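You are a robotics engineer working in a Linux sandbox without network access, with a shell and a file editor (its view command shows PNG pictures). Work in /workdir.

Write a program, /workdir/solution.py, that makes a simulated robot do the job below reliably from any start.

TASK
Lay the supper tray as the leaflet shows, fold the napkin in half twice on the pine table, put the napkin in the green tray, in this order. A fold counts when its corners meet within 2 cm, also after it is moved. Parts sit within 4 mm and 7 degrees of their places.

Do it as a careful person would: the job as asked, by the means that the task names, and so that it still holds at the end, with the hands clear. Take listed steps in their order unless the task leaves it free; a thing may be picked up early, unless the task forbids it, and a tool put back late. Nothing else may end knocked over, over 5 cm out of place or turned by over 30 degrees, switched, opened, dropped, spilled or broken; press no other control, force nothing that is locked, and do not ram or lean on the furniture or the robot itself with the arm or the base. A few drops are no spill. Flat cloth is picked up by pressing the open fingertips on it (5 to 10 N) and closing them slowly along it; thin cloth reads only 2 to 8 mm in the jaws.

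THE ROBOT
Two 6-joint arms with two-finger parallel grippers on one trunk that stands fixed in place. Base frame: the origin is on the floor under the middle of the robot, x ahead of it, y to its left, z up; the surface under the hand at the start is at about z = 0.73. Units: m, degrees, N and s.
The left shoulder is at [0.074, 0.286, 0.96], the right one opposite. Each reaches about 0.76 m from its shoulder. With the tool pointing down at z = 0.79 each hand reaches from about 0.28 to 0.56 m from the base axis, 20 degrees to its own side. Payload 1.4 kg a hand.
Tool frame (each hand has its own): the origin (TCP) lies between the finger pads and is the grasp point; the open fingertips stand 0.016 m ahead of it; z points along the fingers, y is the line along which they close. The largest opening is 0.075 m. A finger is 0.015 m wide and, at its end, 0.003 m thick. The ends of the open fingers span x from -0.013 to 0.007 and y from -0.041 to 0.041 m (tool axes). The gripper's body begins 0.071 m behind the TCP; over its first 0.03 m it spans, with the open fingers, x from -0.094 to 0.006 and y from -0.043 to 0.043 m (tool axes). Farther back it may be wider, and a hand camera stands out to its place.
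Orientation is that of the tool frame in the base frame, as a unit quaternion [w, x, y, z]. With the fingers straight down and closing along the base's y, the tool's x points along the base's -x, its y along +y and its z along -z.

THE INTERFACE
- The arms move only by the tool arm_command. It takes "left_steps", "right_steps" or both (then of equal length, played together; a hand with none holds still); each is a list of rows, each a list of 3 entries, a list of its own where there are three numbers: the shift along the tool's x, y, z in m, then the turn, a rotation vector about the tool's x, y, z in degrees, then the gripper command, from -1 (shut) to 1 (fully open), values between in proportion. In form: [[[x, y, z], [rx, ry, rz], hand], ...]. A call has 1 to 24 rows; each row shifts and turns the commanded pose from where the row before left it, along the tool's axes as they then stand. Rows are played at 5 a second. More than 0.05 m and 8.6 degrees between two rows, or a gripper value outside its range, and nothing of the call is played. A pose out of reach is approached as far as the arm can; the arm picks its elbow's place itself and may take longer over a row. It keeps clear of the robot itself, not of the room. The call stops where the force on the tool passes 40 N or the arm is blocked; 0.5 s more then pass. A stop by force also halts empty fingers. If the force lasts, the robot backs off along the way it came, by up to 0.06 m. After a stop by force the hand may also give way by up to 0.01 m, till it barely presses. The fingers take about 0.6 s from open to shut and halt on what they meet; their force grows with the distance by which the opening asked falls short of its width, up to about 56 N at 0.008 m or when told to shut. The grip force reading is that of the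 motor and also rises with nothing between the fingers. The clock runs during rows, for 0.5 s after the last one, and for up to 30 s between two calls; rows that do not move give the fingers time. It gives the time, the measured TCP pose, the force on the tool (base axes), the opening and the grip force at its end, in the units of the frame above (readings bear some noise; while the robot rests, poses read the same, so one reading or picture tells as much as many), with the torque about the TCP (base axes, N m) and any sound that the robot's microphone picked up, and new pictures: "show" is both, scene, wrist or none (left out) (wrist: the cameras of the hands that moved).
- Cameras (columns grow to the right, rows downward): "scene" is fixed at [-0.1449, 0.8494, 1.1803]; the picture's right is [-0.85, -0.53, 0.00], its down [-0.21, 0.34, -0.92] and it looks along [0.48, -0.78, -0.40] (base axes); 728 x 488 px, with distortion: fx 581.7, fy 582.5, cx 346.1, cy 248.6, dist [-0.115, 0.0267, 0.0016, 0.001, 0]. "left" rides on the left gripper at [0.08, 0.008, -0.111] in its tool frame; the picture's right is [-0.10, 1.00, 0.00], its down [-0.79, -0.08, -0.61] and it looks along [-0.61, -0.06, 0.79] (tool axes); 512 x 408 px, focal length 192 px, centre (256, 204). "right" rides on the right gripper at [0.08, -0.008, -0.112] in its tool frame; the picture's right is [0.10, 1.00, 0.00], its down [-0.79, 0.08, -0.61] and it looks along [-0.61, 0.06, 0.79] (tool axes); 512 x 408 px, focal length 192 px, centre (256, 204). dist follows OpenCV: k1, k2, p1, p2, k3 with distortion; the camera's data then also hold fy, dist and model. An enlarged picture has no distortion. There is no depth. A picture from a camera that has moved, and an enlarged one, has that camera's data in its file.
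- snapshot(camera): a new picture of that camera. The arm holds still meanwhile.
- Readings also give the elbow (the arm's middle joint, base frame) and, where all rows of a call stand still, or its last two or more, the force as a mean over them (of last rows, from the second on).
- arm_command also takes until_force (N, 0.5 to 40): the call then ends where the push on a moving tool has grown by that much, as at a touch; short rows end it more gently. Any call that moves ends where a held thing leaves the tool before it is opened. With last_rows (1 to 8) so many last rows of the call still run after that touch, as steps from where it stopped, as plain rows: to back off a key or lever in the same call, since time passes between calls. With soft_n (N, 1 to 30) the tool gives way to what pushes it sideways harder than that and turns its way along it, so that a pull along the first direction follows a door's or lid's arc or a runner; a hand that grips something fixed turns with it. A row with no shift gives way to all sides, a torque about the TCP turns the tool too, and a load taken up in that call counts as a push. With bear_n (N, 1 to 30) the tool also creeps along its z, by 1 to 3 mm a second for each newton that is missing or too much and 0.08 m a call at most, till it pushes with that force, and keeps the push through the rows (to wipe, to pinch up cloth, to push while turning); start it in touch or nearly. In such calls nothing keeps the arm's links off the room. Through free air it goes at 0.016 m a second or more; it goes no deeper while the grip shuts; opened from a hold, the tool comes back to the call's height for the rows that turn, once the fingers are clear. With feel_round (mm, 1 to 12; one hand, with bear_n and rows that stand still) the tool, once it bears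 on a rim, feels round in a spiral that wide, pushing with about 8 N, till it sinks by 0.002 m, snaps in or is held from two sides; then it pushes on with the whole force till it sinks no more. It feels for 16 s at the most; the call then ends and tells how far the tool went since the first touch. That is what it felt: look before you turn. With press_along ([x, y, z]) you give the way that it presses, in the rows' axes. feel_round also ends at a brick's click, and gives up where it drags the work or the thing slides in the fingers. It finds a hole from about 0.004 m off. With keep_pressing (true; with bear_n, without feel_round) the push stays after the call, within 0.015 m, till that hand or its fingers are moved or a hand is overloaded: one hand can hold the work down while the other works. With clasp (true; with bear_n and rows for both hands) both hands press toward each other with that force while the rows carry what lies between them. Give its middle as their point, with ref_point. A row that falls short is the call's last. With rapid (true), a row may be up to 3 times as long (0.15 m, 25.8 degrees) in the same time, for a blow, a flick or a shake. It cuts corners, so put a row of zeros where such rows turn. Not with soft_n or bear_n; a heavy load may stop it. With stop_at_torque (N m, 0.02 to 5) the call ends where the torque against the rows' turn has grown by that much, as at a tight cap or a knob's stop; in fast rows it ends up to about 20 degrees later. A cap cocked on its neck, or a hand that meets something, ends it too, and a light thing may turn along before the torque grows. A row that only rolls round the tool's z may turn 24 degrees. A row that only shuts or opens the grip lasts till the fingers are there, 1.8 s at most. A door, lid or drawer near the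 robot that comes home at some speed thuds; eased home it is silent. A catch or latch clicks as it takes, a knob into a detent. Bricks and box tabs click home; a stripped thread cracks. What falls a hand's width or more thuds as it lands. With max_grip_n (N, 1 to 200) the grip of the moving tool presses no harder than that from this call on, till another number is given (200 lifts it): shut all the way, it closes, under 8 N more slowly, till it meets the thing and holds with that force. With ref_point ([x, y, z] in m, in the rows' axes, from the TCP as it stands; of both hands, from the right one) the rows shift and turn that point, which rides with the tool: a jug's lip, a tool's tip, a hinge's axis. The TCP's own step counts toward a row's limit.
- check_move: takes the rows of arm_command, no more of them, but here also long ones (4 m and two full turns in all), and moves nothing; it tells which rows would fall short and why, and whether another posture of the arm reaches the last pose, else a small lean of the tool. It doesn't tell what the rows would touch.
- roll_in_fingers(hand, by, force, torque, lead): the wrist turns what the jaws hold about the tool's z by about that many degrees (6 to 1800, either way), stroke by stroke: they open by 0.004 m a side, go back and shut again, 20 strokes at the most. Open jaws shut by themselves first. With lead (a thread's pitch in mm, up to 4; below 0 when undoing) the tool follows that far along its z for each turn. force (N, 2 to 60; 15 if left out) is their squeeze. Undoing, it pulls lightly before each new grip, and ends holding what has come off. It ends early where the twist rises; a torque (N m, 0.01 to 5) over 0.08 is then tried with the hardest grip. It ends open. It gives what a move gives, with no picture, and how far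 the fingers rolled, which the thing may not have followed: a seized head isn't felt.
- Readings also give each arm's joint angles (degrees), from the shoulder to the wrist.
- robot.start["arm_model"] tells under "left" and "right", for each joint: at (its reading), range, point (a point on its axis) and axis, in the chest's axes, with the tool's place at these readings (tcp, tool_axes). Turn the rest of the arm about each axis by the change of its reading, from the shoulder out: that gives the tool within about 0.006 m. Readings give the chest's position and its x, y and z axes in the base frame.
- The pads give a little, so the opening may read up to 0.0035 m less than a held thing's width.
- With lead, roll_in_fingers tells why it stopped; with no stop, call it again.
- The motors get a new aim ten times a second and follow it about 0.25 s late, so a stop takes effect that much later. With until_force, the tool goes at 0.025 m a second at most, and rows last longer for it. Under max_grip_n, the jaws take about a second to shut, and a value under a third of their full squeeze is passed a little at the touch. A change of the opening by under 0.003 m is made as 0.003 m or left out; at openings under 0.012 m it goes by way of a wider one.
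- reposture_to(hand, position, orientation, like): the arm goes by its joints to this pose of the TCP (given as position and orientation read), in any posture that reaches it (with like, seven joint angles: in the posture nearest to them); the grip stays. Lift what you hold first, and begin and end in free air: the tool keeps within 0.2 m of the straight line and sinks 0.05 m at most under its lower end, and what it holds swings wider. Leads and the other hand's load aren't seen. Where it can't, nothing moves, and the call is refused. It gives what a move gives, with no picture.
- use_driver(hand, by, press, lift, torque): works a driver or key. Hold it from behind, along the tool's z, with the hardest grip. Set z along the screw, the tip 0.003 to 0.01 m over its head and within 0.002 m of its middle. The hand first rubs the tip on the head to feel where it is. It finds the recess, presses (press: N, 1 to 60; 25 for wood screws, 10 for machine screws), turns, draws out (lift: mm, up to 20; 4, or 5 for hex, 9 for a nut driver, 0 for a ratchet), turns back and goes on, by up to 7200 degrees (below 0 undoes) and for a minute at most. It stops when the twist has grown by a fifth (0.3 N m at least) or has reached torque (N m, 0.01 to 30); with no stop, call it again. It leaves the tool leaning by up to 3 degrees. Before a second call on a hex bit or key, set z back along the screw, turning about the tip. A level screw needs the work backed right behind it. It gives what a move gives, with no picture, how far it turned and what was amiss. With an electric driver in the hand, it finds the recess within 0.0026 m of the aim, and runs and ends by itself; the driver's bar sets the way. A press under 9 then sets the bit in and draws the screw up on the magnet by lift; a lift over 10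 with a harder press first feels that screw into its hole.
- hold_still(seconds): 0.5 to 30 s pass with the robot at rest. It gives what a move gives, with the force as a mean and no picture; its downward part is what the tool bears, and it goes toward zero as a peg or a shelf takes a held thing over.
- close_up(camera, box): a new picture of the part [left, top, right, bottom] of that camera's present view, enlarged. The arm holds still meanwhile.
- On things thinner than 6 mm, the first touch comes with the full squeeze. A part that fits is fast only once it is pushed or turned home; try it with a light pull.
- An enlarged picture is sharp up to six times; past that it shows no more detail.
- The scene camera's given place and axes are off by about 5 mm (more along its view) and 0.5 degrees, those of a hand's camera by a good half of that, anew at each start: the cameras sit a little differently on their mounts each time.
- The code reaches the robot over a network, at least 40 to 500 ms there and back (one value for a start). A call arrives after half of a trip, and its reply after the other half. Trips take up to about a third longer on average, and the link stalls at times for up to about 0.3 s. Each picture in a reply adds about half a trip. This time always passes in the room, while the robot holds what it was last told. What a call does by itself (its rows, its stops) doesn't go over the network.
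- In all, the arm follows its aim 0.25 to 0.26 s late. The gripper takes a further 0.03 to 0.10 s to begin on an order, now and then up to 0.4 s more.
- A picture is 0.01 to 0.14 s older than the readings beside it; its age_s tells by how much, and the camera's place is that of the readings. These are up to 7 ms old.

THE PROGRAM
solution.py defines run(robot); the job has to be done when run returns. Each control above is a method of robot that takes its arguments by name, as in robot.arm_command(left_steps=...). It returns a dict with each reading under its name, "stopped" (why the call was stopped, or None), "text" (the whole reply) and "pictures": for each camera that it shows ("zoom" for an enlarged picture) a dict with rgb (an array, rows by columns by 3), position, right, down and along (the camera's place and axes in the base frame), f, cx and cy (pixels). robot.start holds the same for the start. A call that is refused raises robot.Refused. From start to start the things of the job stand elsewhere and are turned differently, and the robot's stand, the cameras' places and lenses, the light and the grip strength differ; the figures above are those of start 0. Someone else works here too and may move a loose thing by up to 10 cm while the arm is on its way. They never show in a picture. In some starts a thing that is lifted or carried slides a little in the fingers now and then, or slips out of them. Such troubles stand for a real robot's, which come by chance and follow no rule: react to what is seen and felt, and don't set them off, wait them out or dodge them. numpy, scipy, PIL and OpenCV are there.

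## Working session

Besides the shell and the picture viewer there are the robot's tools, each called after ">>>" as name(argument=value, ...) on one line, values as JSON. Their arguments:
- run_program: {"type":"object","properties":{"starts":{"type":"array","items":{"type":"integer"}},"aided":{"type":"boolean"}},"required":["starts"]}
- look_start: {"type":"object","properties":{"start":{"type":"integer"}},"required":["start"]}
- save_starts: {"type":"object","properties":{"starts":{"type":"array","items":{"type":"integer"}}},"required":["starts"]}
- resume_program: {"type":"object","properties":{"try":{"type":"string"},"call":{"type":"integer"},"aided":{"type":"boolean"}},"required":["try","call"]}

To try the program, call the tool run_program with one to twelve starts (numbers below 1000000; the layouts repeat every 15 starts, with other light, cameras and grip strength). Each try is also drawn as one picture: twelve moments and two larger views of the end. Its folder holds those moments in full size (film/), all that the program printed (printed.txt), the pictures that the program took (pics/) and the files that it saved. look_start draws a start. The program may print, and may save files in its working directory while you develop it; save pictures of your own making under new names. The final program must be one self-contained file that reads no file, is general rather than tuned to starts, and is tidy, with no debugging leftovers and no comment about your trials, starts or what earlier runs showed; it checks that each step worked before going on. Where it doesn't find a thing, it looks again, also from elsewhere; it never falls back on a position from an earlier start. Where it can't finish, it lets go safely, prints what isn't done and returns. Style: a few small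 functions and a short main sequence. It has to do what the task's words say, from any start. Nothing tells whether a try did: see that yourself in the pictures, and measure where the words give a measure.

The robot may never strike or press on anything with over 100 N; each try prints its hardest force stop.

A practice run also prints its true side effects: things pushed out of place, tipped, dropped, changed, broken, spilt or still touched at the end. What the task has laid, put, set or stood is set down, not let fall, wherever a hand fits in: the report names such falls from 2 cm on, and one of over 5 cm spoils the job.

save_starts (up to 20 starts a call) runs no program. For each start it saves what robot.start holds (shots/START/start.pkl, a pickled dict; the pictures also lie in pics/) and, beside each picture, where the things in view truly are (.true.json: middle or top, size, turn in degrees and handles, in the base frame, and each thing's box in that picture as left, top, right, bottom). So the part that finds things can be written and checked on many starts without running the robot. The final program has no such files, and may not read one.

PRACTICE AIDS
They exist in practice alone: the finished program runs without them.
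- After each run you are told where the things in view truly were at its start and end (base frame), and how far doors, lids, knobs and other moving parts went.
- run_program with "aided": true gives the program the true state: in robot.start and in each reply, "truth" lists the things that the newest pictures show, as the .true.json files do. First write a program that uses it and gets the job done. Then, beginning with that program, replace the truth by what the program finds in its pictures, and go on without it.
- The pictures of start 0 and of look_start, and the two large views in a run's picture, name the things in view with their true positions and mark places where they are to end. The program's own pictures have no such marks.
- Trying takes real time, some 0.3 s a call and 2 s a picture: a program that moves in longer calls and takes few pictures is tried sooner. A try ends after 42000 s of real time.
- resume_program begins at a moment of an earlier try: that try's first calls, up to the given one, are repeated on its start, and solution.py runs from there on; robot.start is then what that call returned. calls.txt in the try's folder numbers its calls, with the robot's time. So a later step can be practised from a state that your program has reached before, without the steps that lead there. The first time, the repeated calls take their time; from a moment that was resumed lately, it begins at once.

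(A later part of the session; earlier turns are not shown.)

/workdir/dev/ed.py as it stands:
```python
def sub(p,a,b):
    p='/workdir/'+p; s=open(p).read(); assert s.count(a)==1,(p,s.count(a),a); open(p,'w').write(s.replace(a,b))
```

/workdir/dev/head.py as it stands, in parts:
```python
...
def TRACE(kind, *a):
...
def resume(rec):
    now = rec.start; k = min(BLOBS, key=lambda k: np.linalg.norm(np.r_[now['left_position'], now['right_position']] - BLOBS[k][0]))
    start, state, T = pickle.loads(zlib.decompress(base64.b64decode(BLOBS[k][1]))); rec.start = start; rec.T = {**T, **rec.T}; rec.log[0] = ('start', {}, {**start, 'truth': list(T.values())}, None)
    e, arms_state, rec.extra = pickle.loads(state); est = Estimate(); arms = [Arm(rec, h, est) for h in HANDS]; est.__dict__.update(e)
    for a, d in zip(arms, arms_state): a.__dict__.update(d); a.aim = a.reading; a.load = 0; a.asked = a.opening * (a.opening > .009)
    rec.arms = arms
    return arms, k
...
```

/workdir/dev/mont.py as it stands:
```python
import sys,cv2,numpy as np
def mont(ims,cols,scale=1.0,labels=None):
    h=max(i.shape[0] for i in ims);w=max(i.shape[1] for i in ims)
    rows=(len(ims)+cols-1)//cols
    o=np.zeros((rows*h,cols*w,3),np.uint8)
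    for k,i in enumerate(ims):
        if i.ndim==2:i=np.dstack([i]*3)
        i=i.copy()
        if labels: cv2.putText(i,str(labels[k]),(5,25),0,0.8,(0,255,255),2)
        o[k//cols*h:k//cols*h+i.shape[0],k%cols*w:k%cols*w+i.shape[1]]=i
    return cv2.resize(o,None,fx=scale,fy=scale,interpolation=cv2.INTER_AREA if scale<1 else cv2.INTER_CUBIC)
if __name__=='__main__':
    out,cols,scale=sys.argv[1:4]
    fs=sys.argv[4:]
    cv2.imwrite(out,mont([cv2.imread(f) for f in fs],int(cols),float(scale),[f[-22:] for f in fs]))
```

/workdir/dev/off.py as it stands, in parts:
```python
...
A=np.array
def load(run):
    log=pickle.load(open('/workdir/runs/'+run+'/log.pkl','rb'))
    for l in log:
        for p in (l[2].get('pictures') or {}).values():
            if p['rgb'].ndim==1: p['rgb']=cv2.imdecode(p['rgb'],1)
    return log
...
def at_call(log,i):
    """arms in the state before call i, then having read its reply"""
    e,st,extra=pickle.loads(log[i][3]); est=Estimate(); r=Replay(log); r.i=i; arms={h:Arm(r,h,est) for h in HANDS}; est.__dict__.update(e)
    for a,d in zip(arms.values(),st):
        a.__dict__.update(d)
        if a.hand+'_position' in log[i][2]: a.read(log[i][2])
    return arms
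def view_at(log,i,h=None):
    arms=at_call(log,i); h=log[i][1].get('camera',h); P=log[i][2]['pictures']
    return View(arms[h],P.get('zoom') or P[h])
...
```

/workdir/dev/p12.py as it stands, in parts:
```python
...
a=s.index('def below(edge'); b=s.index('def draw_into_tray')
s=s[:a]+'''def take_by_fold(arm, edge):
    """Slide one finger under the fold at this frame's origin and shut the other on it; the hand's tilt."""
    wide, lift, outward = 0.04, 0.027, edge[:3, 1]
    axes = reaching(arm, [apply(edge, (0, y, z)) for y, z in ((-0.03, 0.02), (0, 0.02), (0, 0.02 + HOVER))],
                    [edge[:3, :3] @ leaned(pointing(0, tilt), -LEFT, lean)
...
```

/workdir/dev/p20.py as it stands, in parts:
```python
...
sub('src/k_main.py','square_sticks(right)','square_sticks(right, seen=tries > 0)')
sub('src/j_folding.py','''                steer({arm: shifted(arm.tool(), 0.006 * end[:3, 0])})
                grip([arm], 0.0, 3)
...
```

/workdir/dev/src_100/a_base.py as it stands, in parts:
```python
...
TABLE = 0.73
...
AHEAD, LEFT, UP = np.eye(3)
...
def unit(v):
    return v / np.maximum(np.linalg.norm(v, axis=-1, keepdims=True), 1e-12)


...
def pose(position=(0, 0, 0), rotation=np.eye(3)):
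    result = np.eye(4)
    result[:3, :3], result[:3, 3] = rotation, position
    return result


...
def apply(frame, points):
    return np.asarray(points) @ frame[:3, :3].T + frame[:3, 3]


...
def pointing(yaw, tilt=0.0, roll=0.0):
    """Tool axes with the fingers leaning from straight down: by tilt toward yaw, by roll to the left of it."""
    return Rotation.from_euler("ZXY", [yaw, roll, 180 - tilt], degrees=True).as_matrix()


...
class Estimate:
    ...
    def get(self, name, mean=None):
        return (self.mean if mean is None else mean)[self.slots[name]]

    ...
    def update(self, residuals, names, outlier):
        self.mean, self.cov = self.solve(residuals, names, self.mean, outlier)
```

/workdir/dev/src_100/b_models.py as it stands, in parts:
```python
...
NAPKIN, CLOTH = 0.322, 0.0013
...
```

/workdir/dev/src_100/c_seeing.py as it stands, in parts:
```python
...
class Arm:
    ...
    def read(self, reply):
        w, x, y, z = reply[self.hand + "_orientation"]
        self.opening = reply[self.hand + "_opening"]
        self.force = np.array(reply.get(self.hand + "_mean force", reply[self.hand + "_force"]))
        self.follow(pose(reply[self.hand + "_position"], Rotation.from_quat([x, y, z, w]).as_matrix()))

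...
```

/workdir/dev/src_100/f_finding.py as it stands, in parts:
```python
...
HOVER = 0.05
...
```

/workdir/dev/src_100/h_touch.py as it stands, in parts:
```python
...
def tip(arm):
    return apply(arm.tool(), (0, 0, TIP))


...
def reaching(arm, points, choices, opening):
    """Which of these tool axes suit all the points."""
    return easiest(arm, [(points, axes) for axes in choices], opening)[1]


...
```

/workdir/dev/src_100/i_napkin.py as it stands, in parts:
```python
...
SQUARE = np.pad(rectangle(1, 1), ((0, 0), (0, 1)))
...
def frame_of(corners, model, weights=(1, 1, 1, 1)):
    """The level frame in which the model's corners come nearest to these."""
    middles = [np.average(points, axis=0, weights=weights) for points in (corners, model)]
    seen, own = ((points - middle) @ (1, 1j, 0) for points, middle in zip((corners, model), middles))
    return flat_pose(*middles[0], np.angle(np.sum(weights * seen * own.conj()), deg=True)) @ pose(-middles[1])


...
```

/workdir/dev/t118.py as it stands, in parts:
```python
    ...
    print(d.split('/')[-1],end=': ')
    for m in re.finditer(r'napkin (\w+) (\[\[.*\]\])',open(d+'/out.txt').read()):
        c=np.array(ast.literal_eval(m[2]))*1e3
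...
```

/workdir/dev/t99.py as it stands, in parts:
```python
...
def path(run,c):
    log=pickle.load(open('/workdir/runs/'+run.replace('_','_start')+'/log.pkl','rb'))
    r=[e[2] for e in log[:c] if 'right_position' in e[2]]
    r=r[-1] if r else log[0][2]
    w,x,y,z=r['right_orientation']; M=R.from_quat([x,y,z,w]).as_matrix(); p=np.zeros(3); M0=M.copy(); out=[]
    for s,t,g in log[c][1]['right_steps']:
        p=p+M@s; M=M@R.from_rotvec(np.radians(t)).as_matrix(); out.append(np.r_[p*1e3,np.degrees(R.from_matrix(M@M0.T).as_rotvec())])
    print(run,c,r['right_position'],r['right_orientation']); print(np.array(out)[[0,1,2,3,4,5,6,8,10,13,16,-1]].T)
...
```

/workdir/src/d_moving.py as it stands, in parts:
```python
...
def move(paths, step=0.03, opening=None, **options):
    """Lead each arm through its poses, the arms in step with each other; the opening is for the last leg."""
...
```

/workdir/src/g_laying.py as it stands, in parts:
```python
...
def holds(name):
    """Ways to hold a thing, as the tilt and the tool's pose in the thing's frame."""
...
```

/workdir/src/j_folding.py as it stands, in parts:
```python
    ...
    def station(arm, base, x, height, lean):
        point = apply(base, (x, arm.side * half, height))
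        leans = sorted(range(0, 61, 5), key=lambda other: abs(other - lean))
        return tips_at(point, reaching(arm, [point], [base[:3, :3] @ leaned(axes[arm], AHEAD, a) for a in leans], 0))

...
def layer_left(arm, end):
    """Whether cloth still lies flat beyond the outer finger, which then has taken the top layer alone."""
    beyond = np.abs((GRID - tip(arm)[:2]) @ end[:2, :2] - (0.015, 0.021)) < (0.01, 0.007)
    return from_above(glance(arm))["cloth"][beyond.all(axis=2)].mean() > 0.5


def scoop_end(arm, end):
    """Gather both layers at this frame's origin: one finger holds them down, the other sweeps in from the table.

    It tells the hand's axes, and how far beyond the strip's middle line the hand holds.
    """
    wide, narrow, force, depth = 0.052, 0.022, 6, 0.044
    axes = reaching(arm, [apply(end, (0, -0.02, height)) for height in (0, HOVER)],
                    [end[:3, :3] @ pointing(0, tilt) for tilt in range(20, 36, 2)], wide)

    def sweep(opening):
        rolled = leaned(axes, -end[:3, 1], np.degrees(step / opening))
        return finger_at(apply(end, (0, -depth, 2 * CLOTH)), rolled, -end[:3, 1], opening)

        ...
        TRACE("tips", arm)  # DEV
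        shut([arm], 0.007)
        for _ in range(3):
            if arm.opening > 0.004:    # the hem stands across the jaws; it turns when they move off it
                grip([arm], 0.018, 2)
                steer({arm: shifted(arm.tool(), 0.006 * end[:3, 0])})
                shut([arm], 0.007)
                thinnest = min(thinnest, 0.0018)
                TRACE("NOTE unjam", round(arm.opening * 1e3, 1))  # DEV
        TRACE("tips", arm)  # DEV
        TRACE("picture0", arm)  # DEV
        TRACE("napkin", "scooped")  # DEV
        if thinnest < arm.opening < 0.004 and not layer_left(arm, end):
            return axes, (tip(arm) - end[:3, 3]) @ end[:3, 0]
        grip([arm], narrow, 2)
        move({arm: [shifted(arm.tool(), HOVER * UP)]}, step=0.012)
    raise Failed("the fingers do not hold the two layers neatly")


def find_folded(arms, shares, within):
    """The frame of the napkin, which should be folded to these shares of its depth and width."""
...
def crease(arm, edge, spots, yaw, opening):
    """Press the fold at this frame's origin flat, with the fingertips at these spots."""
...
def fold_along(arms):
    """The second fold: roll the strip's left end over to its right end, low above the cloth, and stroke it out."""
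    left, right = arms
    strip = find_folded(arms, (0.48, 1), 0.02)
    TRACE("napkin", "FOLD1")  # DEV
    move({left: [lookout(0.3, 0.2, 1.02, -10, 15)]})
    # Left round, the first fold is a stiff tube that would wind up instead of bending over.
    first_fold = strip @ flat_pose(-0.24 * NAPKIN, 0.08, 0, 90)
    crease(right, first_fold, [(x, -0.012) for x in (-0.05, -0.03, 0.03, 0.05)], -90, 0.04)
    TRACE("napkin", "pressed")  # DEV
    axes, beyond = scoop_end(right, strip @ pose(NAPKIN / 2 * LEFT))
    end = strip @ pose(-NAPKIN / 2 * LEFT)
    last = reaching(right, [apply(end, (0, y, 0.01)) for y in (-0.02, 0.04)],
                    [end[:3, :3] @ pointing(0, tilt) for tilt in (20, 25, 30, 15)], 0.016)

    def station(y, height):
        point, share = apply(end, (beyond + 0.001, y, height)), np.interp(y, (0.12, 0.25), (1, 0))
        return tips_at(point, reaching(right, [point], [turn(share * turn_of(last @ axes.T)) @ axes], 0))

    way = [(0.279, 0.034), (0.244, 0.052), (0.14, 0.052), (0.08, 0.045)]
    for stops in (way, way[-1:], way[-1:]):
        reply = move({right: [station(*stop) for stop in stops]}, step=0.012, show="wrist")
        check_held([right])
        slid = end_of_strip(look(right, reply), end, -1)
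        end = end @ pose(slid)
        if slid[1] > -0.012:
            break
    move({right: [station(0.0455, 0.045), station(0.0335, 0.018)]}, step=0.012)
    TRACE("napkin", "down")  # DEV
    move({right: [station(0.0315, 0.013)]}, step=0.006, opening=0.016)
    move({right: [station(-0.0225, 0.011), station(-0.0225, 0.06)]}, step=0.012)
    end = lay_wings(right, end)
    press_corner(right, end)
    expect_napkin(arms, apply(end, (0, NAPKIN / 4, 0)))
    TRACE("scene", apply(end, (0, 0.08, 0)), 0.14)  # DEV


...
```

```bash
cd /workdir/dev; cat build.py; grep -n "def TRACE" -l *.py; grep -n "def TRACE" -A75 head.py; sed -n 1,43p off.py; cat t145.py t146.py | head -60
```

```text
"""build.py final | build.py a.py+b.py+.. [RUN:CALL ...] -> solution.py ; RUN:CALL embeds the state after that call (resume(r) restores it)"""
import sys,glob,pickle,zlib,base64,numpy as np
src=''.join(open(f).read() for f in sorted(glob.glob('/workdir/src/*.py')))
a=sys.argv[1:]
if a==['final']: out=''.join(l for l in src.splitlines(True) if not l.rstrip().endswith('# DEV')).rstrip()+'\n'
else:
    out=src+open('/workdir/dev/head.py').read(); B={}
    for x in a[1:]:
        run,call=x.split(':'); log=pickle.load(open('/workdir/runs/%s/log.pkl'%run.replace('_','_start'),'rb')); call=int(call)
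        s={k:v for k,v in log[0][2].items() if k not in('truth','text')}
        s['pictures']={c:{**p,'rgb':np.zeros_like(p['rgb'])} for c,p in s['pictures'].items()}
        T={}
        for e in log[:call+1]:
            for t in e[2].get('truth') or []: T[t['name']]=t
        r=[e[2] for e in log[:call+1] if 'left_position' in e[2]][-1]
        B[int(run.split('_')[1])]=(list(r['left_position'])+list(r['right_position']),base64.b64encode(zlib.compress(pickle.dumps((s,log[call+1][3],T)))).decode())
    out+='\nBLOBS=%r\n'%B
    if a: out+=''.join(open('/workdir/dev/'+f).read() for f in a[0].split('+'))
compile(out,'solution.py','exec'); open('/workdir/solution.py','w').write(out); print(len(out.splitlines()),'lines')
head.py
off.py
p3.py
reg.py
t110.py
t37.py
t61.py
t71.py
t74.py
t75.py
35:def TRACE(kind, *a):
36-    if kind == 'fit':
37-        view, name, mean, points, pixels, found, matched, res = a
38-        d = difference(view.arm.tool(), view.arm.tool(mean=mean)); e = view.arm.estimate
39-        print('   fit', view.arm.hand[0], name, len(found), int(found.sum()), int(matched), round(float(np.median(abs(res))), 2), 'arm', np.round(d[:3] * 1e3, 1), np.round(np.degrees(d[3:]), 1), 'at', np.round(e.get(name, mean)[:3], 4), np.round(np.degrees(e.get(name, mean)[3:]), 1))
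40-    elif kind == 'final':
41-        for n in PLACES: print('FINAL', end=''); TRACE('error', a[0], n)
42-        print()
43-    elif kind == 'picture0': a[0].robot.snapshot(camera=a[0].hand)
44-    elif kind == 'why': traceback.print_exc(file=sys.stdout)
45-    elif kind == 'arms': REC[0].arms = a[0]
46-    elif kind == 'picture': a[0].robot.snapshot(camera=a[0].hand); TRACE('error', *a)
47-    elif kind == 'error':
48-        arm, n = a; e = arm.estimate; T = REC[0].T
49-        if 'supper tray' not in T: return
50-        tr = T['supper tray']; W = np.linalg.inv(flat_pose(*tr['centre'][:2], TABLE, tr['yaw'] + 90)); L = np.linalg.inv(e.where('tray')) @ e.where(n)
51-        h = VESSELS[n].height / 2 if n in VESSELS else 0; c = apply(L, [0, 0, h])
52-        t = T[n] if n in VESSELS else min(T['sticks'], key=lambda t: np.linalg.norm(apply(W, t['centre']) - c))
53-        print('   ERR', n, 'est-true', np.round((c - apply(W, t['centre'])) * 1e3, 1), 'true-place', np.round((apply(W, t['centre']) - PLACES[n] - UP * h) * 1e3, 1), 'tilt', round(lean_of(L), 1), t.get('tilt'), 'yaw', round(yaw_of(L[:3, 0]), 1), t.get('yaw'))
54-    elif kind == 'drift': print('   drift', a[0], *['%s%s' % ((d[:3] * 1e3).round(1), np.degrees(d[3:]).round(1)) for d in (difference(g, m.tool()) for m, g in a[1].items())])
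55-    elif kind == 'tips': a[0].robot.close_up(camera=a[0].hand, box=[126, 70, 386, 278])
56-    elif kind == 'napkin':
57-        t = REC[0].T.get('napkin')
58-        if t: print('  napkin', a[0], t['own_corners'], t['top_z'], t['lies_open'])
59-    elif kind == 'corners':
60-        t = REC[0].T.get('napkin'); print('   corners', (a[0][:, :2] * 1e3).round().astype(int).tolist(), *[(np.array(x) * 1).tolist() for x in a[1:]])
61-        if t: print('  napkin seen', t['own_corners'], t['top_z'], t['lies_open'])
62-    elif kind == 'caught':
63-        T = REC[0].T
64-        if 'napkin' in T: g = T['green tray']; print('   NOTE caught', np.round(apply(np.linalg.inv(flat_pose(*g['centre'][:2], TABLE, g['yaw'] + 90)), T['napkin']['own_corners'][2]) * 1e3), g['centre'], g['yaw'], g.get('tilt'))
65-    elif kind == 'scene': scene_zoom(*a)
66-    elif kind == 'truth':
67-        for n in a:
68-            t = REC[0].T.get(n)
69-            for t in (t if isinstance(t, list) else [t] if t else []): print('   TRUTH', n, {k: v for k, v in t.items() if k not in ('name', 'box', 'size', 'corners')})
70-    else: print('  ', kind, *a)
71-def scene_zoom(p, w):
72-    r = REC[0]; c = r.start['pictures']['scene']; d = A(p) - c['position']
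73-    x, y = d @ c['right'] / (d @ c['along']), d @ c['down'] / (d @ c['along']); s = 1 + c['dist'][0] * (x * x + y * y)
74-    u = A([c['f'] * x * s + c['cx'], c['f'] * y * s + c['cy']]); h = w * c['f'] / np.linalg.norm(d); H, W = c['rgb'].shape[:2]
75-    try: r.close_up(camera='scene', box=[int(max(0, u[0] - h)), int(max(0, u[1] - h * .67)), int(min(W, u[0] + h)), int(min(H, u[1] + h * .67))])
76-    except r.Refused as e: print(e)
77-def resume(rec):
78-    now = rec.start; k = min(BLOBS, key=lambda k: np.linalg.norm(np.r_[now['left_position'], now['right_position']] - BLOBS[k][0]))
79-    start, state, T = pickle.loads(zlib.decompress(base64.b64decode(BLOBS[k][1]))); rec.start = start; rec.T = {**T, **rec.T}; rec.log[0] = ('start', {}, {**start, 'truth': list(T.values())}, None)
80-    e, arms_state, rec.extra = pickle.loads(state); est = Estimate(); arms = [Arm(rec, h, est) for h in HANDS]; est.__dict__.update(e)
81-    for a, d in zip(arms, arms_state): a.__dict__.update(d); a.aim = a.reading; a.load = 0; a.asked = a.opening * (a.opening > .009)
82-    rec.arms = arms
83-    return arms, k
84-_run = globals().get('run')
85-def run(robot):
86-    sys.stdout = open('out.txt', 'w', buffering=1)
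87-    rec = REC[0] = Rec(robot); t0 = time.time(); c0 = time.process_time()
88-    try: (globals().get('main') or _run)(rec)
89-    except Exception: traceback.print_exc(file=sys.stdout)
90-    finally: pickle.dump(rec.log, open('log.pkl', 'wb')); print('wall', time.time() - t0, 'cpu', time.process_time() - c0)
"""offline helpers: exec the sources, draw fits"""
import glob,pickle,sys,time,json
from mont import mont
SHOWN=[];VERB=[True]
def TRACE(kind,*a):
    if kind=='fit':
        view,name,mean,points,pixels,found,matched,res=a
        TRACE.last=(name,len(found),int(found.sum()),int(matched),round(float(np.median(abs(res))),2))
        if VERB[0]: print('   fit',*TRACE.last)
        if not hasattr(view,'im'): view.im=cv2.resize(np.uint8(np.clip(view.rgb[...,::-1],0,255)),None,fx=2,fy=2,interpolation=cv2.INTER_CUBIC); SHOWN.append(view.im)
        u=view.pixels(apply(view.arm.estimate.where(name,mean),points),view.camera(mean))
        for p,q,f in zip(u,pixels,found):
            cv2.circle(view.im,tuple(np.int32(p*2+1).tolist()),2 if view.f<250 else 5,(255,255,0) if f else (255,0,255),-1)
            if f: cv2.circle(view.im,tuple(np.int32(q*2+1).tolist()),1,(0,0,255),-1)
    elif VERB[0]: print('  ',kind,*a)
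for f in sorted(glob.glob('/workdir/src/*.py')): exec(compile(open(f).read(),f,'exec'))
np.set_printoptions(linewidth=200,suppress=True,precision=4)
A=np.array
def load(run):
    log=pickle.load(open('/workdir/runs/'+run+'/log.pkl','rb'))
    for l in log:
        for p in (l[2].get('pictures') or {}).values():
            if p['rgb'].ndim==1: p['rgb']=cv2.imdecode(p['rgb'],1)
    return log
def arm_str(a):
    e=a.estimate.get(a.hand); return ' '.join(str(np.round(v,1)) for v in(np.degrees(e[:6]),e[6:9]*1e3,e[9:12]*1e3,e[12:15]*1e3,np.degrees(e[15:])))
class Replay:
    class Refused(Exception): pass
    def __init__(s,log): s.log=log; s.i=0; s.start=log[0][2]
    def __getattr__(s,n):
        def f(**k):
            s.i+=1; assert s.log[s.i][0]==n,(s.i,n,s.log[s.i][0]); return s.log[s.i][2]
        return f
def at_call(log,i):
    """arms in the state before call i, then having read its reply"""
    e,st,extra=pickle.loads(log[i][3]); est=Estimate(); r=Replay(log); r.i=i; arms={h:Arm(r,h,est) for h in HANDS}; est.__dict__.update(e)
    for a,d in zip(arms.values(),st):
        a.__dict__.update(d)
        if a.hand+'_position' in log[i][2]: a.read(log[i][2])
    return arms
def view_at(log,i,h=None):
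    arms=at_call(log,i); h=log[i][1].get('camera',h); P=log[i][2]['pictures']
    return View(arms[h],P.get('zoom') or P[h])
"""far hem / near edge at both ends vs. the landed x offset"""
from off import *
import re,os
VERB[0]=False
R=[];N=[]
for d in sorted(sum((glob.glob('/workdir/runs/%s_*'%r) for r in sys.argv[1:]),[])):
    name=d.split('/')[-1]; ids=[]; hov=[]; marks=[]; f2=None; land=None; n=0
    for l in open(d+'/out.txt'):
        m=re.match(r'#(\d+)',l)
        if m: n=int(m.group(1))
        if m and ('close_up' in l or 'snapshot' in l) and 'scene' not in l: ids.append(n)
        if m and "'wrist'" in l: hov.append(n)
        if 'napkin scooped' in l and land is None: marks.append((hov[-1],ids[-1]))
        if 'napkin down' in l and land is None: land=(hov[-1],n)
        if 'napkin creased' in l and f2 is None: f2=A(eval(l[l.index('[['):l.index(']]')+2]))*1e3
    if not marks or f2 is None: continue
    log=load(name); h,i=marks[-1]
    def after(k):    # view with the estimate as the program had it after looking
        v=view_at(log,k,'right'); e=pickle.loads(log[k+1][3])[0]; v.arm.estimate.__dict__.update(e); return View(v.arm,log[k][2]['pictures']['right'])
    C=A(truth_at(log,h)['napkin']['own_corners']); yaw=yaw_of(C[1]-C[0])-90
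    def edges(v,F,side):
        x,y=cloth_points(from_above(v),F).T; e=extent(y[abs(x)<.02])[int(side>0)]
        band=abs(y-e+side*.025)<.01; near,far=extent(x[band]); return near,far
    a=view_at(log,i).arm; FL=flat_pose(*tip(a)[:2],TABLE,yaw)
    b=at_call(log,land[1]+1)['right']; FR=flat_pose(*tip(b)[:2],TABLE,yaw)
    nl,fl=edges(after(h),FL,1); nr,fr=edges(after(land[0]),FR,-1)
    def true(k,F,c): return (A(truth_at(log,k)['napkin']['own_corners'])[c]-F[:3,3])@F[:3,0]
    tl=max(true(h,FL,1),true(h,FL,2)); tr=max(true(land[0],FR,0),true(land[0],FR,3))
    rel=(f2-f2[0])@FR[:3,0]; out=max(rel[1],rel[2])-max(rel[0],rel[3])
    R.append([out,*(1e3*A([fl-fr,nl-nr,fl-tl,fr-tr,fl-nl,fr-nr]))]); N.append(name[9:])
R=A(R); pickle.dump((N,R),open('t145.pkl','wb'))
for n,r in zip(N,R):
    if abs(r[0]-np.median(R[:,0]))>6: print(n,'L%d'%(int(n)%15),np.round(r).astype(int).tolist())
print('cols: out, far pred, near pred, farL err, farR err, widthL, widthR'); print('mean',R.mean(0).round(1),'sd',R.std(0).round(1)); print(np.round(np.corrcoef(R.T)[0],2))
for cols in ([1],[2],[1,2],[3,4],[1,3,4],[1,5,6]):
    X=np.c_[R[:,cols],np.ones(len(R))]; w=np.linalg.lstsq(X,R[:,0],rcond=None)[0]; print(cols,w.round(2),(R[:,0]-X@w).std().round(2))
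"""tracking error at the landing; y predictors"""
from off import *
import re,os
VERB[0]=False
R=[];N=[]
for d in sorted(sum((glob.glob('/workdir/runs/%s_*'%r) for r in sys.argv[1:]),[])):
    name=d.split('/')[-1]; ids=[]; hov=[]; marks=[]; f2=None; land=None; n=0
    for l in open(d+'/out.txt'):
        m=re.match(r'#(\d+)',l)
        if m: n=int(m.group(1))
        if m and ('close_up' in l or 'snapshot' in l) and 'scene' not in l: ids.append(n)
        if m and "'wrist'" in l: hov.append(n)
        if 'napkin scooped' in l and land is None: marks.append((hov[-1],ids[-1]))
        if 'napkin down' in l and land is None: land=(hov[-1],n)
        if 'napkin creased' in l and f2 is None: f2=A(eval(l[l.index('[['):l.index(']]')+2]))*1e3
    if len(marks)!=1 or f2 is None or name[9:] in('383','400'): continue
    log=load(name); h,i=marks[-1]
    def after(k):
        v=view_at(log,k,'right'); e=pickle.loads(log[k+1][3])[0]; v.arm.estimate.__dict__.update(e); return View(v.arm,log[k][2]['pictures']['right'])
    C=A(truth_at(log,h)['napkin']['own_corners']); yaw=yaw_of(C[1]-C[0])-90; Rz=flat_pose(0,0,0,yaw)[:3,:3]
    def track(k):
        a=at_call(log,k)['right']; aim=pickle.loads(log[k][3])[1][1]['aim']
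        for s,r,_ in log[k][1]['right_steps']: aim=aim@pose(s,turn(np.radians(r)))
        return (apply(a.reading,(0,0,TIP))-apply(aim,(0,0,TIP)))@Rz*1e3
```

```bash
cd /workdir/dev; cat > t152.py <<'E'
"""length from the right end to the jaws at the scoop, against the overshoot"""
from off import *
import re,os
VERB[0]=False
R=[];N=[];K=[]
for d in sorted(sum((glob.glob('/workdir/runs/%s_*'%r) for r in sys.argv[1:]),[])):
    if not os.path.exists(d+'/log.pkl'): continue
    name=d.split('/')[-1]; ids=[]; hov=[]; marks=[]; C={}; land=None; n=0; unjam=0
    for l in open(d+'/out.txt'):
        m=re.match(r'#(\d+)',l)
        if m: n=int(m.group(1))
        if m and ('close_up' in l or 'snapshot' in l) and 'scene' not in l: ids.append(n)
        if m and "'wrist'" in l: hov.append(n)
        if 'NOTE unjam' in l: unjam+=1
        m=re.match(r'  napkin (\w+) (\[\[.*\]\])',l)
        if m and (m.group(1) not in C or (m.group(1)=='scooped' and land is None)): C[m.group(1)]=A(eval(m.group(2)))
        if 'napkin scooped' in l and land is None: marks.append((hov[-1],ids[-1]))
        if 'napkin down' in l and land is None: land=(hov[-1],n)
    if not marks or 'creased' not in C: continue
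    log=load(name); h,i=marks[-1]
    P=C['pressed']; y=unit(P[1]+P[2]-P[0]-P[3]); a=view_at(log,i).arm; b=at_call(log,land[1])['right']
    right=lambda c:(c[0]+c[3])/2@y
    L=tip(a)@y-right(C['scooped']); D=tip(b)@y-right(C['down']); F=C['FOLD2']; G=C['creased']
    R.append([len(marks),unjam,*(1e3*A([L,right(C['scooped'])-right(P),D,(F[1]-F[0])@y,(F[2]-F[3])@y,(G[1]-G[0])@y,(G[2]-G[3])@y,a.opening,tip(a)[2]-TABLE]))]); N.append(name.replace('start','')); K.append((h,i,land))
R=A(R); pickle.dump((N,R,K),open('t152.pkl','wb'))
print('scoops unjam L slid D | c1-c0 c2-c3 at FOLD2, creased | opening height')
for k in np.argsort(R[:,2]): print(N[k],np.round(R[k,:-2]).astype(int).tolist(),R[k,-2:].round(1))
E
python3 t152.py 079 089 098 100 105 106
```

```text
scoops unjam L slid D | c1-c0 c2-c3 at FOLD2, creased | opening height
105_442 [2, 1, 272, 29, 35, -14, -1, -15, -3] [ 2.6 11.6]
089_338 [3, 0, 274, 29, 44, -5, 20, -3, 21] [2.9 6.8]
089_344 [2, 0, 276, 15, 37, 0, 0, 3, 5] [2.3 9.5]
100_397 [2, 0, 276, 26, 40, -24, -2, -25, -3] [2.2 9.9]
105_433 [2, 1, 278, 17, 35, 23, -6, 25, -4] [3.  7.2]
106_422 [1, 1, 280, 22, 42, -29, -24, -28, -15] [2.4 6.9]
089_343 [1, 0, 280, 13, 36, -8, 0, -3, 4] [2.4 7.2]
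100_398 [1, 0, 282, 10, 36, -9, -3, -7, 1] [2.4 6.7]
106_458 [1, 0, 282, 12, 31, -9, -7, -2, 0] [2.2 7.3]
105_434 [1, 0, 282, 13, 38, -5, 1, 1, 7] [2.7 8.8]
106_433 [1, 1, 283, 13, 33, -4, -1, 0, 5] [2. 8.]
079_299 [1, 0, 284, 15, 40, -6, 2, -4, 1] [2.7 7.8]
100_403 [1, 0, 284, 9, 35, -8, -6, -3, -3] [2.6 6.4]
098_347 [2, 1, 284, 17, 47, -10, 0, -8, 1] [2.9 7.6]
106_409 [2, 0, 285, 25, 38, -9, 1, -3, 7] [ 2.2 12.3]
089_337 [1, 0, 285, 12, 37, -5, 6, -2, 10] [ 2.2 14.3]
098_353 [1, 0, 285, 10, 38, -6, -2, -3, 3] [2.6 7.6]
098_348 [1, 0, 285, 17, 41, 0, -15, 4, -4] [2.1 6.8]
100_404 [1, 0, 286, 10, 38, -1, -1, 2, 4] [2.5 8.4]
089_346 [1, 0, 287, 10, 38, -7, -5, -2, 2] [2.7 6.9]
089_342 [1, 0, 287, 10, 38, -2, -1, 0, 2] [2.5 7.8]
100_406 [1, 0, 287, 10, 40, -4, -3, -2, 0] [2.4 9.6]
106_442 [1, 0, 287, 12, 36, -2, 0, 2, 3] [2.6 9.4]
079_292 [1, 0, 287, 14, 41, 1, 11, 2, 13] [2.7 9.5]
079_304 [3, 0, 287, 21, 36, -7, -10, 0, -3] [2.1 7.7]
106_457 [1, 0, 287, 12, 38, -7, 0, -4, 1] [3.  7.1]
105_457 [1, 0, 288, 11, 35, -11, -6, -1, -2] [2.3 7. ]
105_422 [2, 0, 288, 14, 43, -34, -63, -33, -56] [2.4 7.8]
105_440 [1, 1, 288, 10, 40, -5, -3, -2, 1] [ 2.4 10.3]
079_295 [1, 0, 288, 8, 39, -3, -8, 1, -2] [2.5 6.3]
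098_363 [1, 0, 288, 10, 39, -8, -5, -4, 3] [2.6 6. ]
105_436 [1, 1, 288, 7, 36, 4, -2, 4, 4] [ 2.  12.8]
100_395 [1, 0, 289, 12, 37, -5, -4, 0, 3] [2.4 7.3]
105_432 [1, 0, 289, 9, 38, -2, 2, 1, 5] [2.7 7.9]
100_405 [1, 0, 289, 13, 40, -2, 2, 4, 7] [2.2 8.8]
089_345 [1, 0, 289, 9, 40, -5, -1, -3, 3] [2.4 8.3]
089_339 [1, 0, 289, 13, 38, -7, -7, -4, -2] [3.  5.2]
106_397 [1, 0, 289, 12, 40, -4, -2, 0, 2] [2.5 9.2]
098_350 [1, 0, 289, 13, 40, -8, -4, -3, 1] [2.4 8.2]
098_362 [1, 0, 290, 12, 38, -6, -13, 0, -7] [2.6 5.4]
089_336 [5, 0, 290, 29, 50, -27, -34, -26, -32] [2.1 9.1]
100_402 [1, 0, 290, 6, 40, 3, 6, 5, 9] [2.2 6.9]
105_427 [1, 0, 290, 12, 37, -8, -4, -1, 0] [2.8 4.4]
105_439 [1, 0, 291, 9, 35, -8, -1, -2, 5] [2.7 7.2]
098_379 [1, 0, 291, 15, 39, -13, -10, -8, -8] [ 2.5 10.7]
106_400 [1, 0, 291, 13, 41, -8, 1, -4, 15] [2.5 6.9]
098_357 [1, 0, 291, 9, 41, -4, -2, 0, 4] [2.6 7.5]
079_294 [1, 0, 291, 12, 42, -9, -8, -1, -1] [3.  5.5]
098_351 [1, 0, 292, 10, 43, -10, -8, -4, -5] [2.6 8.2]
089_335 [1, 0, 292, 14, 44, -4, 2, -2, 5] [2.5 8.1]
100_396 [1, 0, 292, 12, 49, -3, 2, -1, 5] [2.6 8.8]
098_355 [1, 0, 292, 9, 43, -8, -8, -2, 0] [2.6 4.2]
106_411 [1, 0, 292, 10, 46, -5, -3, -1, 2] [2.5 8. ]
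100_400 [1, 0, 292, 15, 46, -28, -14, -27, -13] [ 2.2 12.4]
105_437 [1, 0, 292, 8, 42, -7, 1, -3, 4] [2.6 7.3]
100_399 [1, 0, 293, 11, 41, -6, -3, 0, 2] [2.6 6.3]
105_435 [1, 0, 293, 10, 42, -6, 1, -1, 4] [2.5 7.4]
079_334 [1, 0, 293, 11, 42, -5, 5, -3, 8] [2.5 7.8]
106_459 [1, 0, 293, 11, 39, -8, -6, -2, -2] [2.7 5.7]
098_364 [1, 0, 293, 12, 41, -5, 3, -2, 9] [2.6 8.3]
079_319 [1, 0, 294, 14, 42, 0, 10, 2, 11] [2.4 9.3]
079_309 [1, 0, 294, 11, 46, -3, 7, -1, 9] [2.5 9.4]
079_291 [1, 0, 294, 7, 47, -4, -1, 0, 1] [2.6 7. ]
079_296 [1, 0, 295, 7, 44, -10, -6, -1, 0] [2.6 4.7]
089_340 [1, 0, 295, 13, 46, -7, -9, -3, -3] [2.5 6. ]
089_341 [1, 0, 295, 9, 45, -5, -1, -2, 3] [2.3 8. ]
106_460 [1, 0, 295, 11, 44, -6, -5, 3, 2] [2.7 8.3]
100_401 [1, 0, 298, 9, 49, -2, 1, -1, 5] [2.6 7.6]
```

```bash
cd /workdir/dev; cat > t153.py <<'E'
"""all scoops of runs with more than one, or with a thin hold"""
import sys,glob,re,os,numpy as np
A=np.array
for d in sorted(sum((glob.glob('/workdir/runs/%s_*'%r) for r in sys.argv[1:]),[])):
    if not os.path.exists(d+'/out.txt'): continue
    L=open(d+'/out.txt').read().splitlines(); get=lambda l:A(eval(l[l.index('[['):l.index(']]')+2]))*1e3
    S=[i for i,l in enumerate(L) if 'napkin scooped' in l]; E=[get(l) for l in L if 'napkin TRAY' in l or 'napkin creased' in l]
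    if not S: continue
    P=[get(l) for l in L[:S[0]] if 'napkin pressed' in l or 'napkin FOLD1' in l]
    if not P: continue
    out=[]; thin=False; prev=0
    for i in S:
        held=[l.split('HELD')[1].strip() for l in L[max(prev,i-22):i] if 'HELD' in l]; prev=i
        n=[l.split()[0] for l in L[:i] if l.startswith('#') and ' t=' in l][-1]; c=get(L[i])-P[-1]
        out.append('%s %s c1%s c2%s'%(n,' '.join(held),c[1].round().astype(int).tolist(),c[2].round().astype(int).tolist()))
        thin|=float(re.findall(r'\[([\d.]+)\]',held[-1])[0])<2.1 if held else False
    if thin or len(S)>1:
        e=E[-1] if E else None
        print(d.split('/')[-1].replace('start',''),'L%d'%(int(d[-3:])%15),'RESULT',None if e is None else round(max(np.linalg.norm(a-b) for a in e for b in e)))
        for o in out: print('     ',o)
E
python3 t153.py 036 038 042 058 076 079 089 098 099 100 105 106 | cut -c1-150
```

```text
036_182 L2 RESULT 17
      #234 [2.0] [9.9] c1[-23, 6, -1] c2[-25, 2, -1]
      #247 [2.0] [11.1] c1[-32, 6, 0] c2[-27, 4, -1]
036_184 L4 RESULT 15
      #277 [8.0] [9.1] c1[-23, 9, 1] c2[-15, 4, 0]
      #290 [2.3] [5.9] c1[-31, 12, 1] c2[-22, 7, 0]
036_189 L9 RESULT 14
      #231 [0.0] [6.8] c1[-1, 8, 0] c2[-2, 8, 0]
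      #244 [2.4] [10.2] c1[-17, 19, -1] c2[-19, 17, -1]
038_199 L4 RESULT None
      #282 [5.6] [8.5] c1[-12, -21, 32] c2[-3, -28, 1]
      #294 [5.3] [6.8] c1[-12, -39, 31] c2[-1, -45, 1]
      #307 [5.3] [5.2] c1[-14, -39, 31] c2[-1, -47, 0]
042_210 L0 RESULT 15
      #228 [10.5] [4.4] c1[-14, 1, 21] c2[-13, 7, -1]
      #241 [2.7] [17.7] c1[-28, 18, 11] c2[-22, 11, 6]
042_214 L4 RESULT None
      #271 [5.7] [9.7] c1[-10, -26, 15] c2[-5, -12, 1]
      #283 [5.2] [7.8] c1[-13, -27, 15] c2[-4, -16, 0]
      #296 [5.2] [9.1] c1[-12, -25, 13] c2[-4, -13, 0]
042_216 L6 RESULT 40
      #289 [8.4] [11.0] c1[-18, 10, 15] c2[-15, 8, 0]
      #302 [2.3] [7.9] c1[-20, 8, 24] c2[-23, 7, 0]
058_234 L9 RESULT 22
      #279 [1.6] [8.6] c1[-12, 5, -5] c2[-16, -3, -1]
      #292 [2.4] [14.2] c1[-24, 12, 9] c2[-26, 5, 5]
058_237 L12 RESULT 14
      #265 [6.8] [5.0] c1[-15, 8, 0] c2[-14, 7, 0]
      #277 [3.0] [8.4] c1[-21, 12, 1] c2[-23, 10, 0]
058_244 L4 RESULT 101
      #412 [2.0] [9.4] c1[-14, -3, 26] c2[3, 6, 1]
      #425 [2.0] [7.9] c1[-13, 0, 32] c2[-12, 13, 3]
058_250 L10 RESULT 36
      #263 [1.5] [8.7] c1[-2, 4, 13] c2[-5, 1, 1]
      #276 [2.3] [7.4] c1[-7, 9, 25] c2[-20, -8, 5]
076_265 L10 RESULT 24
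      #256 [7.8] [6.3] c1[-19, 8, 0] c2[-14, 6, 0]
      #269 [2.4] [6.6] c1[-33, 5, -1] c2[-24, 6, 0]
076_279 L9 RESULT 10
      #253 [7.2] [4.9] c1[-15, 9, -2] c2[-14, 7, -1]
      #265 [2.9] [13.6] c1[-24, 14, 0] c2[-21, 11, -1]
079_304 L4 RESULT 10
      #319 [1.6] [5.4] c1[-7, 1, 11] c2[-3, 5, 0]
      #332 [9.5] [6.0] c1[-14, 11, 9] c2[-9, 13, -4]
      #345 [2.1] [7.8] c1[-10, 14, 17] c2[-19, 16, -5]
089_336 L6 RESULT 37
      #254 [9.4] [6.2] c1[-13, -9, 34] c2[-17, 5, 0]
      #267 [8.1] [8.7] c1[-20, 6, 3] c2[-19, 6, 0]
      #279 [8.1] [7.7] c1[-20, 13, 2] c2[-21, 11, 0]
      #311 [8.3] [7.6] c1[-23, 19, 2] c2[-21, 18, 0]
      #324 [2.1] [8.7] c1[-26, 21, 3] c2[-25, 19, 0]
089_338 L8 RESULT 34
      #247 [9.9] [5.7] c1[-13, 2, 20] c2[-13, 7, 0]
      #260 [10.4] [7.3] c1[-16, -3, 34] c2[-16, 9, 15]
      #272 [2.9] [7.0] c1[-33, 22, -2] c2[-24, 14, -1]
089_344 L14 RESULT 12
      #250 [9.9] [4.3] c1[-18, 6, 8] c2[-16, 7, -1]
      #263 [2.3] [9.4] c1[-18, 3, 22] c2[-24, 9, -1]
098_347 L2 RESULT 18
      #258 [7.9] [8.6] c1[-22, 8, 1] c2[-10, 4, -1]
      #270 [2.9] [7.1] c1[-28, 8, 0] c2[-28, -4, -1]
100_397 L7 RESULT 33
      #248 [1.9] [6.3] c1[-16, 11, 13] c2[-6, 9, 0]
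      #261 [2.2] [9.7] c1[-39, 15, 2] c2[-23, 15, -1]
105_422 L2 RESULT 50
      #252 [1.9] [7.4] c1[-3, 4, 6] c2[-11, -24, 14]
      #264 [2.4] [7.9] c1[-21, 6, 11] c2[-13, -34, 18]
105_433 L13 RESULT 67
      #307 [10.5] [9.5] c1[-9, 4, 13] c2[-7, 7, 2]
      #320 [3.0] [7.3] c1[-22, -23, 45] c2[-20, 13, 0]
105_442 L7 RESULT 19
      #282 [10.4] [11.6] c1[-10, 7, 8] c2[-4, 5, 2]
      #295 [2.6] [11.7] c1[-28, 19, 6] c2[-29, 12, -1]
106_409 L4 RESULT 16
      #320 [1.9] [8.0] c1[-18, 12, -5] c2[-20, 8, -1]
      #332 [2.2] [12.3] c1[-28, 20, -3] c2[-21, 16, -2]
106_433 L13 RESULT 11
      #305 [9.5] [7.3] [2.0] [8.0] c1[-7, 7, 19] c2[-25, 7, -1]
```

```bash
cd /workdir/dev; cat > t154.py <<'E'
"""extra depth of the scoop as the program could measure it"""
import pickle,re,numpy as np
N,R,K=pickle.load(open('t152.pkl','rb')); rows=[]
for n,r in zip(N,R):
    t=open('/workdir/runs/%s/out.txt'%n.replace('_','_start')).read(); t=t[:t.index('napkin down')]; t=t[t.rindex('napkin pressed'):]
    i=t.rindex('napkin scooped'); e=lambda s:[int(y) for x,y in re.findall(r'NOTE end (-?\d+) (-?\d+)\n',s)]
    a,b=e(t[:i]),e(t[i:])
    if not(a and b): continue
    rows.append((b[0]-sum(a),n,a,b,int(r[0]),int(r[1]),round(r[2]-r[4]),np.round(r[5:9]).astype(int).tolist()))
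for r in sorted(rows,reverse=True): print(*r)
E
python3 t154.py | awk 'NR<=24 || NR>58'
```

```text
28 089_338 [1, -2, 8] [35] 3 0 231 [-5, 20, -3, 21]
25 106_422 [-1] [24] 1 1 238 [-29, -24, -28, -15]
23 105_442 [-1, 7] [29] 2 1 237 [-14, -1, -15, -3]
21 100_397 [1, 5] [27] 2 0 236 [-24, -2, -25, -3]
18 089_344 [-3, -1] [14] 2 0 239 [0, 0, 3, 5]
18 089_336 [-13, 6] [11] 5 0 239 [-27, -34, -26, -32]
16 089_343 [-2] [14] 1 0 244 [-8, 0, -3, 4]
15 105_434 [-3] [12] 1 0 244 [-5, 1, 1, 7]
15 105_422 [11, -9] [17] 2 0 244 [-34, -63, -33, -56]
15 100_396 [-1] [14] 1 0 243 [-3, 2, -1, 5]
14 106_433 [-2] [12] 1 1 250 [-4, -1, 0, 5]
14 100_405 [-2] [12] 1 0 249 [-2, 2, 4, 7]
14 079_309 [1] [15] 1 0 248 [-3, 7, -1, 9]
14 079_299 [0] [14] 1 0 244 [-6, 2, -4, 1]
13 106_409 [3, 12] [28] 2 0 247 [-9, 1, -3, 7]
13 106_397 [-1] [12] 1 0 249 [-4, -2, 0, 2]
13 105_433 [-1, 5] [17] 2 1 243 [23, -6, 25, -4]
12 106_442 [0] [12] 1 0 252 [-2, 0, 2, 3]
12 106_411 [0] [12] 1 0 246 [-5, -3, -1, 2]
12 100_401 [-3] [9] 1 0 249 [-2, 1, -1, 5]
12 100_400 [1] [13] 1 0 246 [-28, -14, -27, -13]
12 100_398 [0] [12] 1 0 245 [-9, -3, -7, 1]
12 098_351 [1] [13] 1 0 249 [-10, -8, -4, -5]
12 089_339 [2] [14] 1 0 251 [-7, -7, -4, -2]
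8 105_439 [2] [10] 1 0 255 [-8, -1, -2, 5]
8 100_403 [-2] [6] 1 0 249 [-8, -6, -3, -3]
8 100_402 [-4] [4] 1 0 250 [3, 6, 5, 9]
8 098_379 [7] [15] 1 0 251 [-13, -10, -8, -8]
8 089_340 [3] [11] 1 0 248 [-7, -9, -3, -3]
8 079_296 [-2] [6] 1 0 251 [-10, -6, -1, 0]
7 105_457 [1] [8] 1 0 252 [-11, -6, -1, -2]
7 105_436 [-1] [6] 1 1 252 [4, -2, 4, 4]
6 098_355 [1] [7] 1 0 249 [-8, -8, -2, 0]
5 079_295 [2] [7] 1 0 249 [-3, -8, 1, -2]
```

```bash
cd /workdir/dev; cat > p21.py <<'E'
from ed import sub
sub('src/j_folding.py','''    It tells the hand's axes, and how far beyond the strip's middle line the hand holds.
''','''    It tells the hand's axes, and the frame of the strip's end as it was last seen.
''')
sub('src/j_folding.py','return axes, (tip(arm) - end[:3, 3]) @ end[:3, 0]','return axes, end')
sub('src/j_folding.py','''    axes, beyond = scoop_end(right, strip @ pose(NAPKIN / 2 * LEFT))
    end = strip @ pose(-NAPKIN / 2 * LEFT)
''','''    axes, taken = scoop_end(right, strip @ pose(NAPKIN / 2 * LEFT))
    beyond, end = (tip(right) - taken[:3, 3]) @ strip[:3, 0], strip @ pose(-NAPKIN / 2 * LEFT)
''')
sub('src/j_folding.py','''    move({right: [station(0.0455, 0.045), station(0.0335, 0.018)]}, step=0.012)
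    TRACE("napkin", "down")  # DEV
    move({right: [station(0.0315, 0.013)]}, step=0.006, opening=0.016)
''','''    # The farther the other end has slid toward the hand, the more cloth hangs beyond the jaws.
    surplus = np.clip(NAPKIN - 0.013 - (taken - end)[:3, 3] @ strip[:3, 1], 0, 0.02)
    TRACE("NOTE surplus", round(surplus * 1e3, 1))  # DEV
    move({right: [station(0.0455 + surplus, 0.045), station(0.0335 + surplus, 0.018)]}, step=0.012)
    TRACE("napkin", "down")  # DEV
    move({right: [station(0.0315 + surplus, 0.013)]}, step=0.006, opening=0.016)
''')
E
python3 p21.py
cat > e45.py <<'E'
def main(r):
    arms, k = resume(r); left, right = arms; right.asked = 0.0
    corners = np.c_[A(V[k][0]) / 1e3, [TABLE] * 4]
    strip = frame_of(corners, SQUARE * (0.48, 1, 0) * NAPKIN / 2)
    G = globals()
    def scoop(arm, end):
        axes = reaching(arm, [apply(end, (0, -0.02, height)) for height in (0, HOVER)], [end[:3, :3] @ pointing(0, tilt) for tilt in range(20, 36, 2)], 0.052)
        end = end @ pose((*(A(V[k][1]) / 1e3), 0)); TRACE('tips', arm)
        print('   NOTE layer_left', layer_left(arm, end)); TRACE('napkin', 'scooped')
        return axes, end
    old = G['find_folded'], G['crease']
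    G.update(find_folded=lambda *a: strip, crease=lambda *a: None, scoop_end=scoop)
    fold_along(arms)
    G.update(find_folded=old[0], crease=old[1])
    edge = find_folded(arms, (0.48, 0.51), 0.05) @ pose(NAPKIN / 4 * LEFT)
    TRACE('napkin', 'FOLD2')
    crease(right, edge, [(x, -0.02) for x in (0.04, -0.04, 0)], 0, 0.014)
    TRACE('napkin', 'creased')
E
cat > v45.py <<'E'
"""V for e45 from RUN_START:CALL"""
import sys,re
V={}
for a in sys.argv[1:]:
    run,call=a.split(':'); t=open('/workdir/runs/%s/out.txt'%run.replace('_','_start')).read(); t=t[:t.index('\n#%s '%call)]
    i=t.rindex('napkin FOLD1'); c=eval(re.findall(r'corners (\[\[.*?\]\])',t[:i])[-1]); e=[(int(x),int(y)) for x,y in re.findall(r'NOTE end (-?\d+) (-?\d+)\n',t[i:])]
    V[int(run[4:])]=(c,(e[0][0],sum(y for x,y in e)))
print(V)
E
grep -n "napkin scooped" -B8 ../runs/106_start422/out.txt | grep "^[0-9]*-#" | cut -c1-100
S="106_422:288 100_397:261 105_442:295 089_338:272"; V=$(python3 v45.py $S); echo $V; ./x.sh e45.py "$V" $S
```

```text
693-#287 t=375.3   r1 [0.502 0.003 0.755] F[0.5, 0.4, 0.6] o=18.0 g=0
695-#288 t=376.6   r3 [0.503 0.002 0.755] F[-1.3, -1.6, 0.5] o=2.4 g=58
698-#289 close_up {'camera': 'right', 'box': [126, 70, 386, 278]}
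699-#290 snapshot {'camera': 'right'}
{422: ([[576, 40], [428, 23], [452, -299], [606, -291]], (-8, -1)), 397: ([[626, 30], [468, 8], [517, -317], [673, -300]], (-4, 6)), 442: ([[616, 33], [457, 7], [516, -317], [672, -294]], (-4, 6)), 338: ([[551, 38], [392, 33], [397, -294], [552, -297]], (-1, 7))}
2070 lines
```

>>> resume_program(try="106_start422", call=288, aided=true)

```text
start 422: the program ran to its end; ended at 423 s after 30 calls; force stops 0; side effects: none; picture: runs/108_start422/film.png
truly, at the start (base frame, m): rice bowl middle [0.527, -0.211, 0.757], turned 98.0 degrees; relish dish middle [0.48, -0.416, 0.743], turned 88.0 degrees; tea cup middle [0.563, -0.382, 0.759], turned 96.0 degrees; long chopstick middle [0.27, -0.046, 0.747], turned 100.0 degrees; long chopstick middle [0.308, -0.04, 0.747], turned 100.0 degrees; napkin middle [0.457, 0.002, 0.736], its own corners [[0.628, -0.159, 0.731], [0.611, 0.164, 0.732], [0.297, 0.149, 0.75], [0.314, -0.163, 0.755]], 98% lying open; pine table top [0.598, -0.06, 0.73], turned 90.0 degrees; basket top [0.368, 0.228, 0.735], turned -87.0 degrees; chopstick stand middle [0.289, -0.043, 0.736], turned -80.0 degrees; supper tray middle [0.333, -0.335, 0.742], turned -90.0 degrees; green tray middle [0.368, 0.228, 0.745], turned -87.0 degrees
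truly, at the end (base frame, m): rice bowl middle [0.354, -0.256, 0.762], turned 99.0 degrees; relish dish middle [0.363, -0.351, 0.748], turned 89.0 degrees; tea cup middle [0.363, -0.43, 0.764], turned 96.0 degrees; long chopstick middle [0.274, -0.335, 0.753], turned 90.0 degrees; long chopstick middle [0.284, -0.334, 0.753], turned 90.0 degrees; napkin middle [0.531, -0.21, 0.734], its own corners [[0.621, -0.262, 0.731], [0.625, -0.28, 0.731], [0.614, -0.279, 0.739], [0.601, -0.272, 0.731]], 27% lying open; pine table top [0.598, -0.06, 0.73], turned 90.0 degrees; basket top [0.368, 0.228, 0.735], turned -87.0 degrees; supper tray leaflet middle [0.777, -0.142, 0.863], turned -74.0 degrees; chopstick stand middle [0.289, -0.043, 0.736], turned -80.0 degrees; supper tray middle [0.333, -0.335, 0.742], turned -90.0 degrees; green tray middle [0.368, 0.228, 0.745], turned -87.0 degrees
```

>>> resume_program(try="100_start397", call=261, aided=true)

```text
start 397: the program ran to its end; ended at 359 s after 30 calls; force stops 0; side effects: none; picture: runs/109_start397/film.png
truly, at the start (base frame, m): rice bowl middle [0.62, -0.2, 0.757], turned -170.0 degrees; relish dish middle [0.544, -0.357, 0.743], turned 109.0 degrees; tea cup middle [0.695, -0.385, 0.759], turned 22.0 degrees; long chopstick middle [0.29, 0.008, 0.747], turned 87.0 degrees; long chopstick middle [0.328, 0.005, 0.747], turned 87.0 degrees; napkin middle [0.507, 0.036, 0.731], its own corners [[0.673, -0.132, 0.731], [0.672, 0.191, 0.731], [0.351, 0.195, 0.735], [0.35, -0.124, 0.731]], 100% lying open; pine table top [0.648, -0.01, 0.73], turned 90.0 degrees; basket top [0.482, 0.301, 0.735], turned -89.0 degrees; chopstick stand middle [0.309, 0.006, 0.736], turned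 -93.0 degrees; supper tray middle [0.383, -0.285, 0.742], turned -90.0 degrees; green tray middle [0.482, 0.301, 0.745], turned -89.0 degrees
truly, at the end (base frame, m): rice bowl middle [0.406, -0.207, 0.762], turned -168.0 degrees; relish dish middle [0.413, -0.301, 0.748], turned 109.0 degrees; tea cup middle [0.412, -0.377, 0.764], turned 7.0 degrees; long chopstick middle [0.322, -0.286, 0.753], turned 90.0 degrees; long chopstick middle [0.334, -0.284, 0.753], turned 90.0 degrees; napkin middle [0.582, -0.21, 0.734], its own corners [[0.673, -0.267, 0.731], [0.67, -0.29, 0.731], [0.672, -0.266, 0.733], [0.662, -0.27, 0.731]], 29% lying open; pine table top [0.648, -0.01, 0.73], turned 90.0 degrees; basket top [0.482, 0.301, 0.735], turned -89.0 degrees; supper tray middle [0.383, -0.285, 0.742], turned -90.0 degrees; chopstick stand middle [0.309, 0.006, 0.736], turned -93.0 degrees; supper tray leaflet middle [0.9, -0.092, 0.863], turned -88.0 degrees; green tray middle [0.482, 0.301, 0.745], turned -89.0 degrees
```

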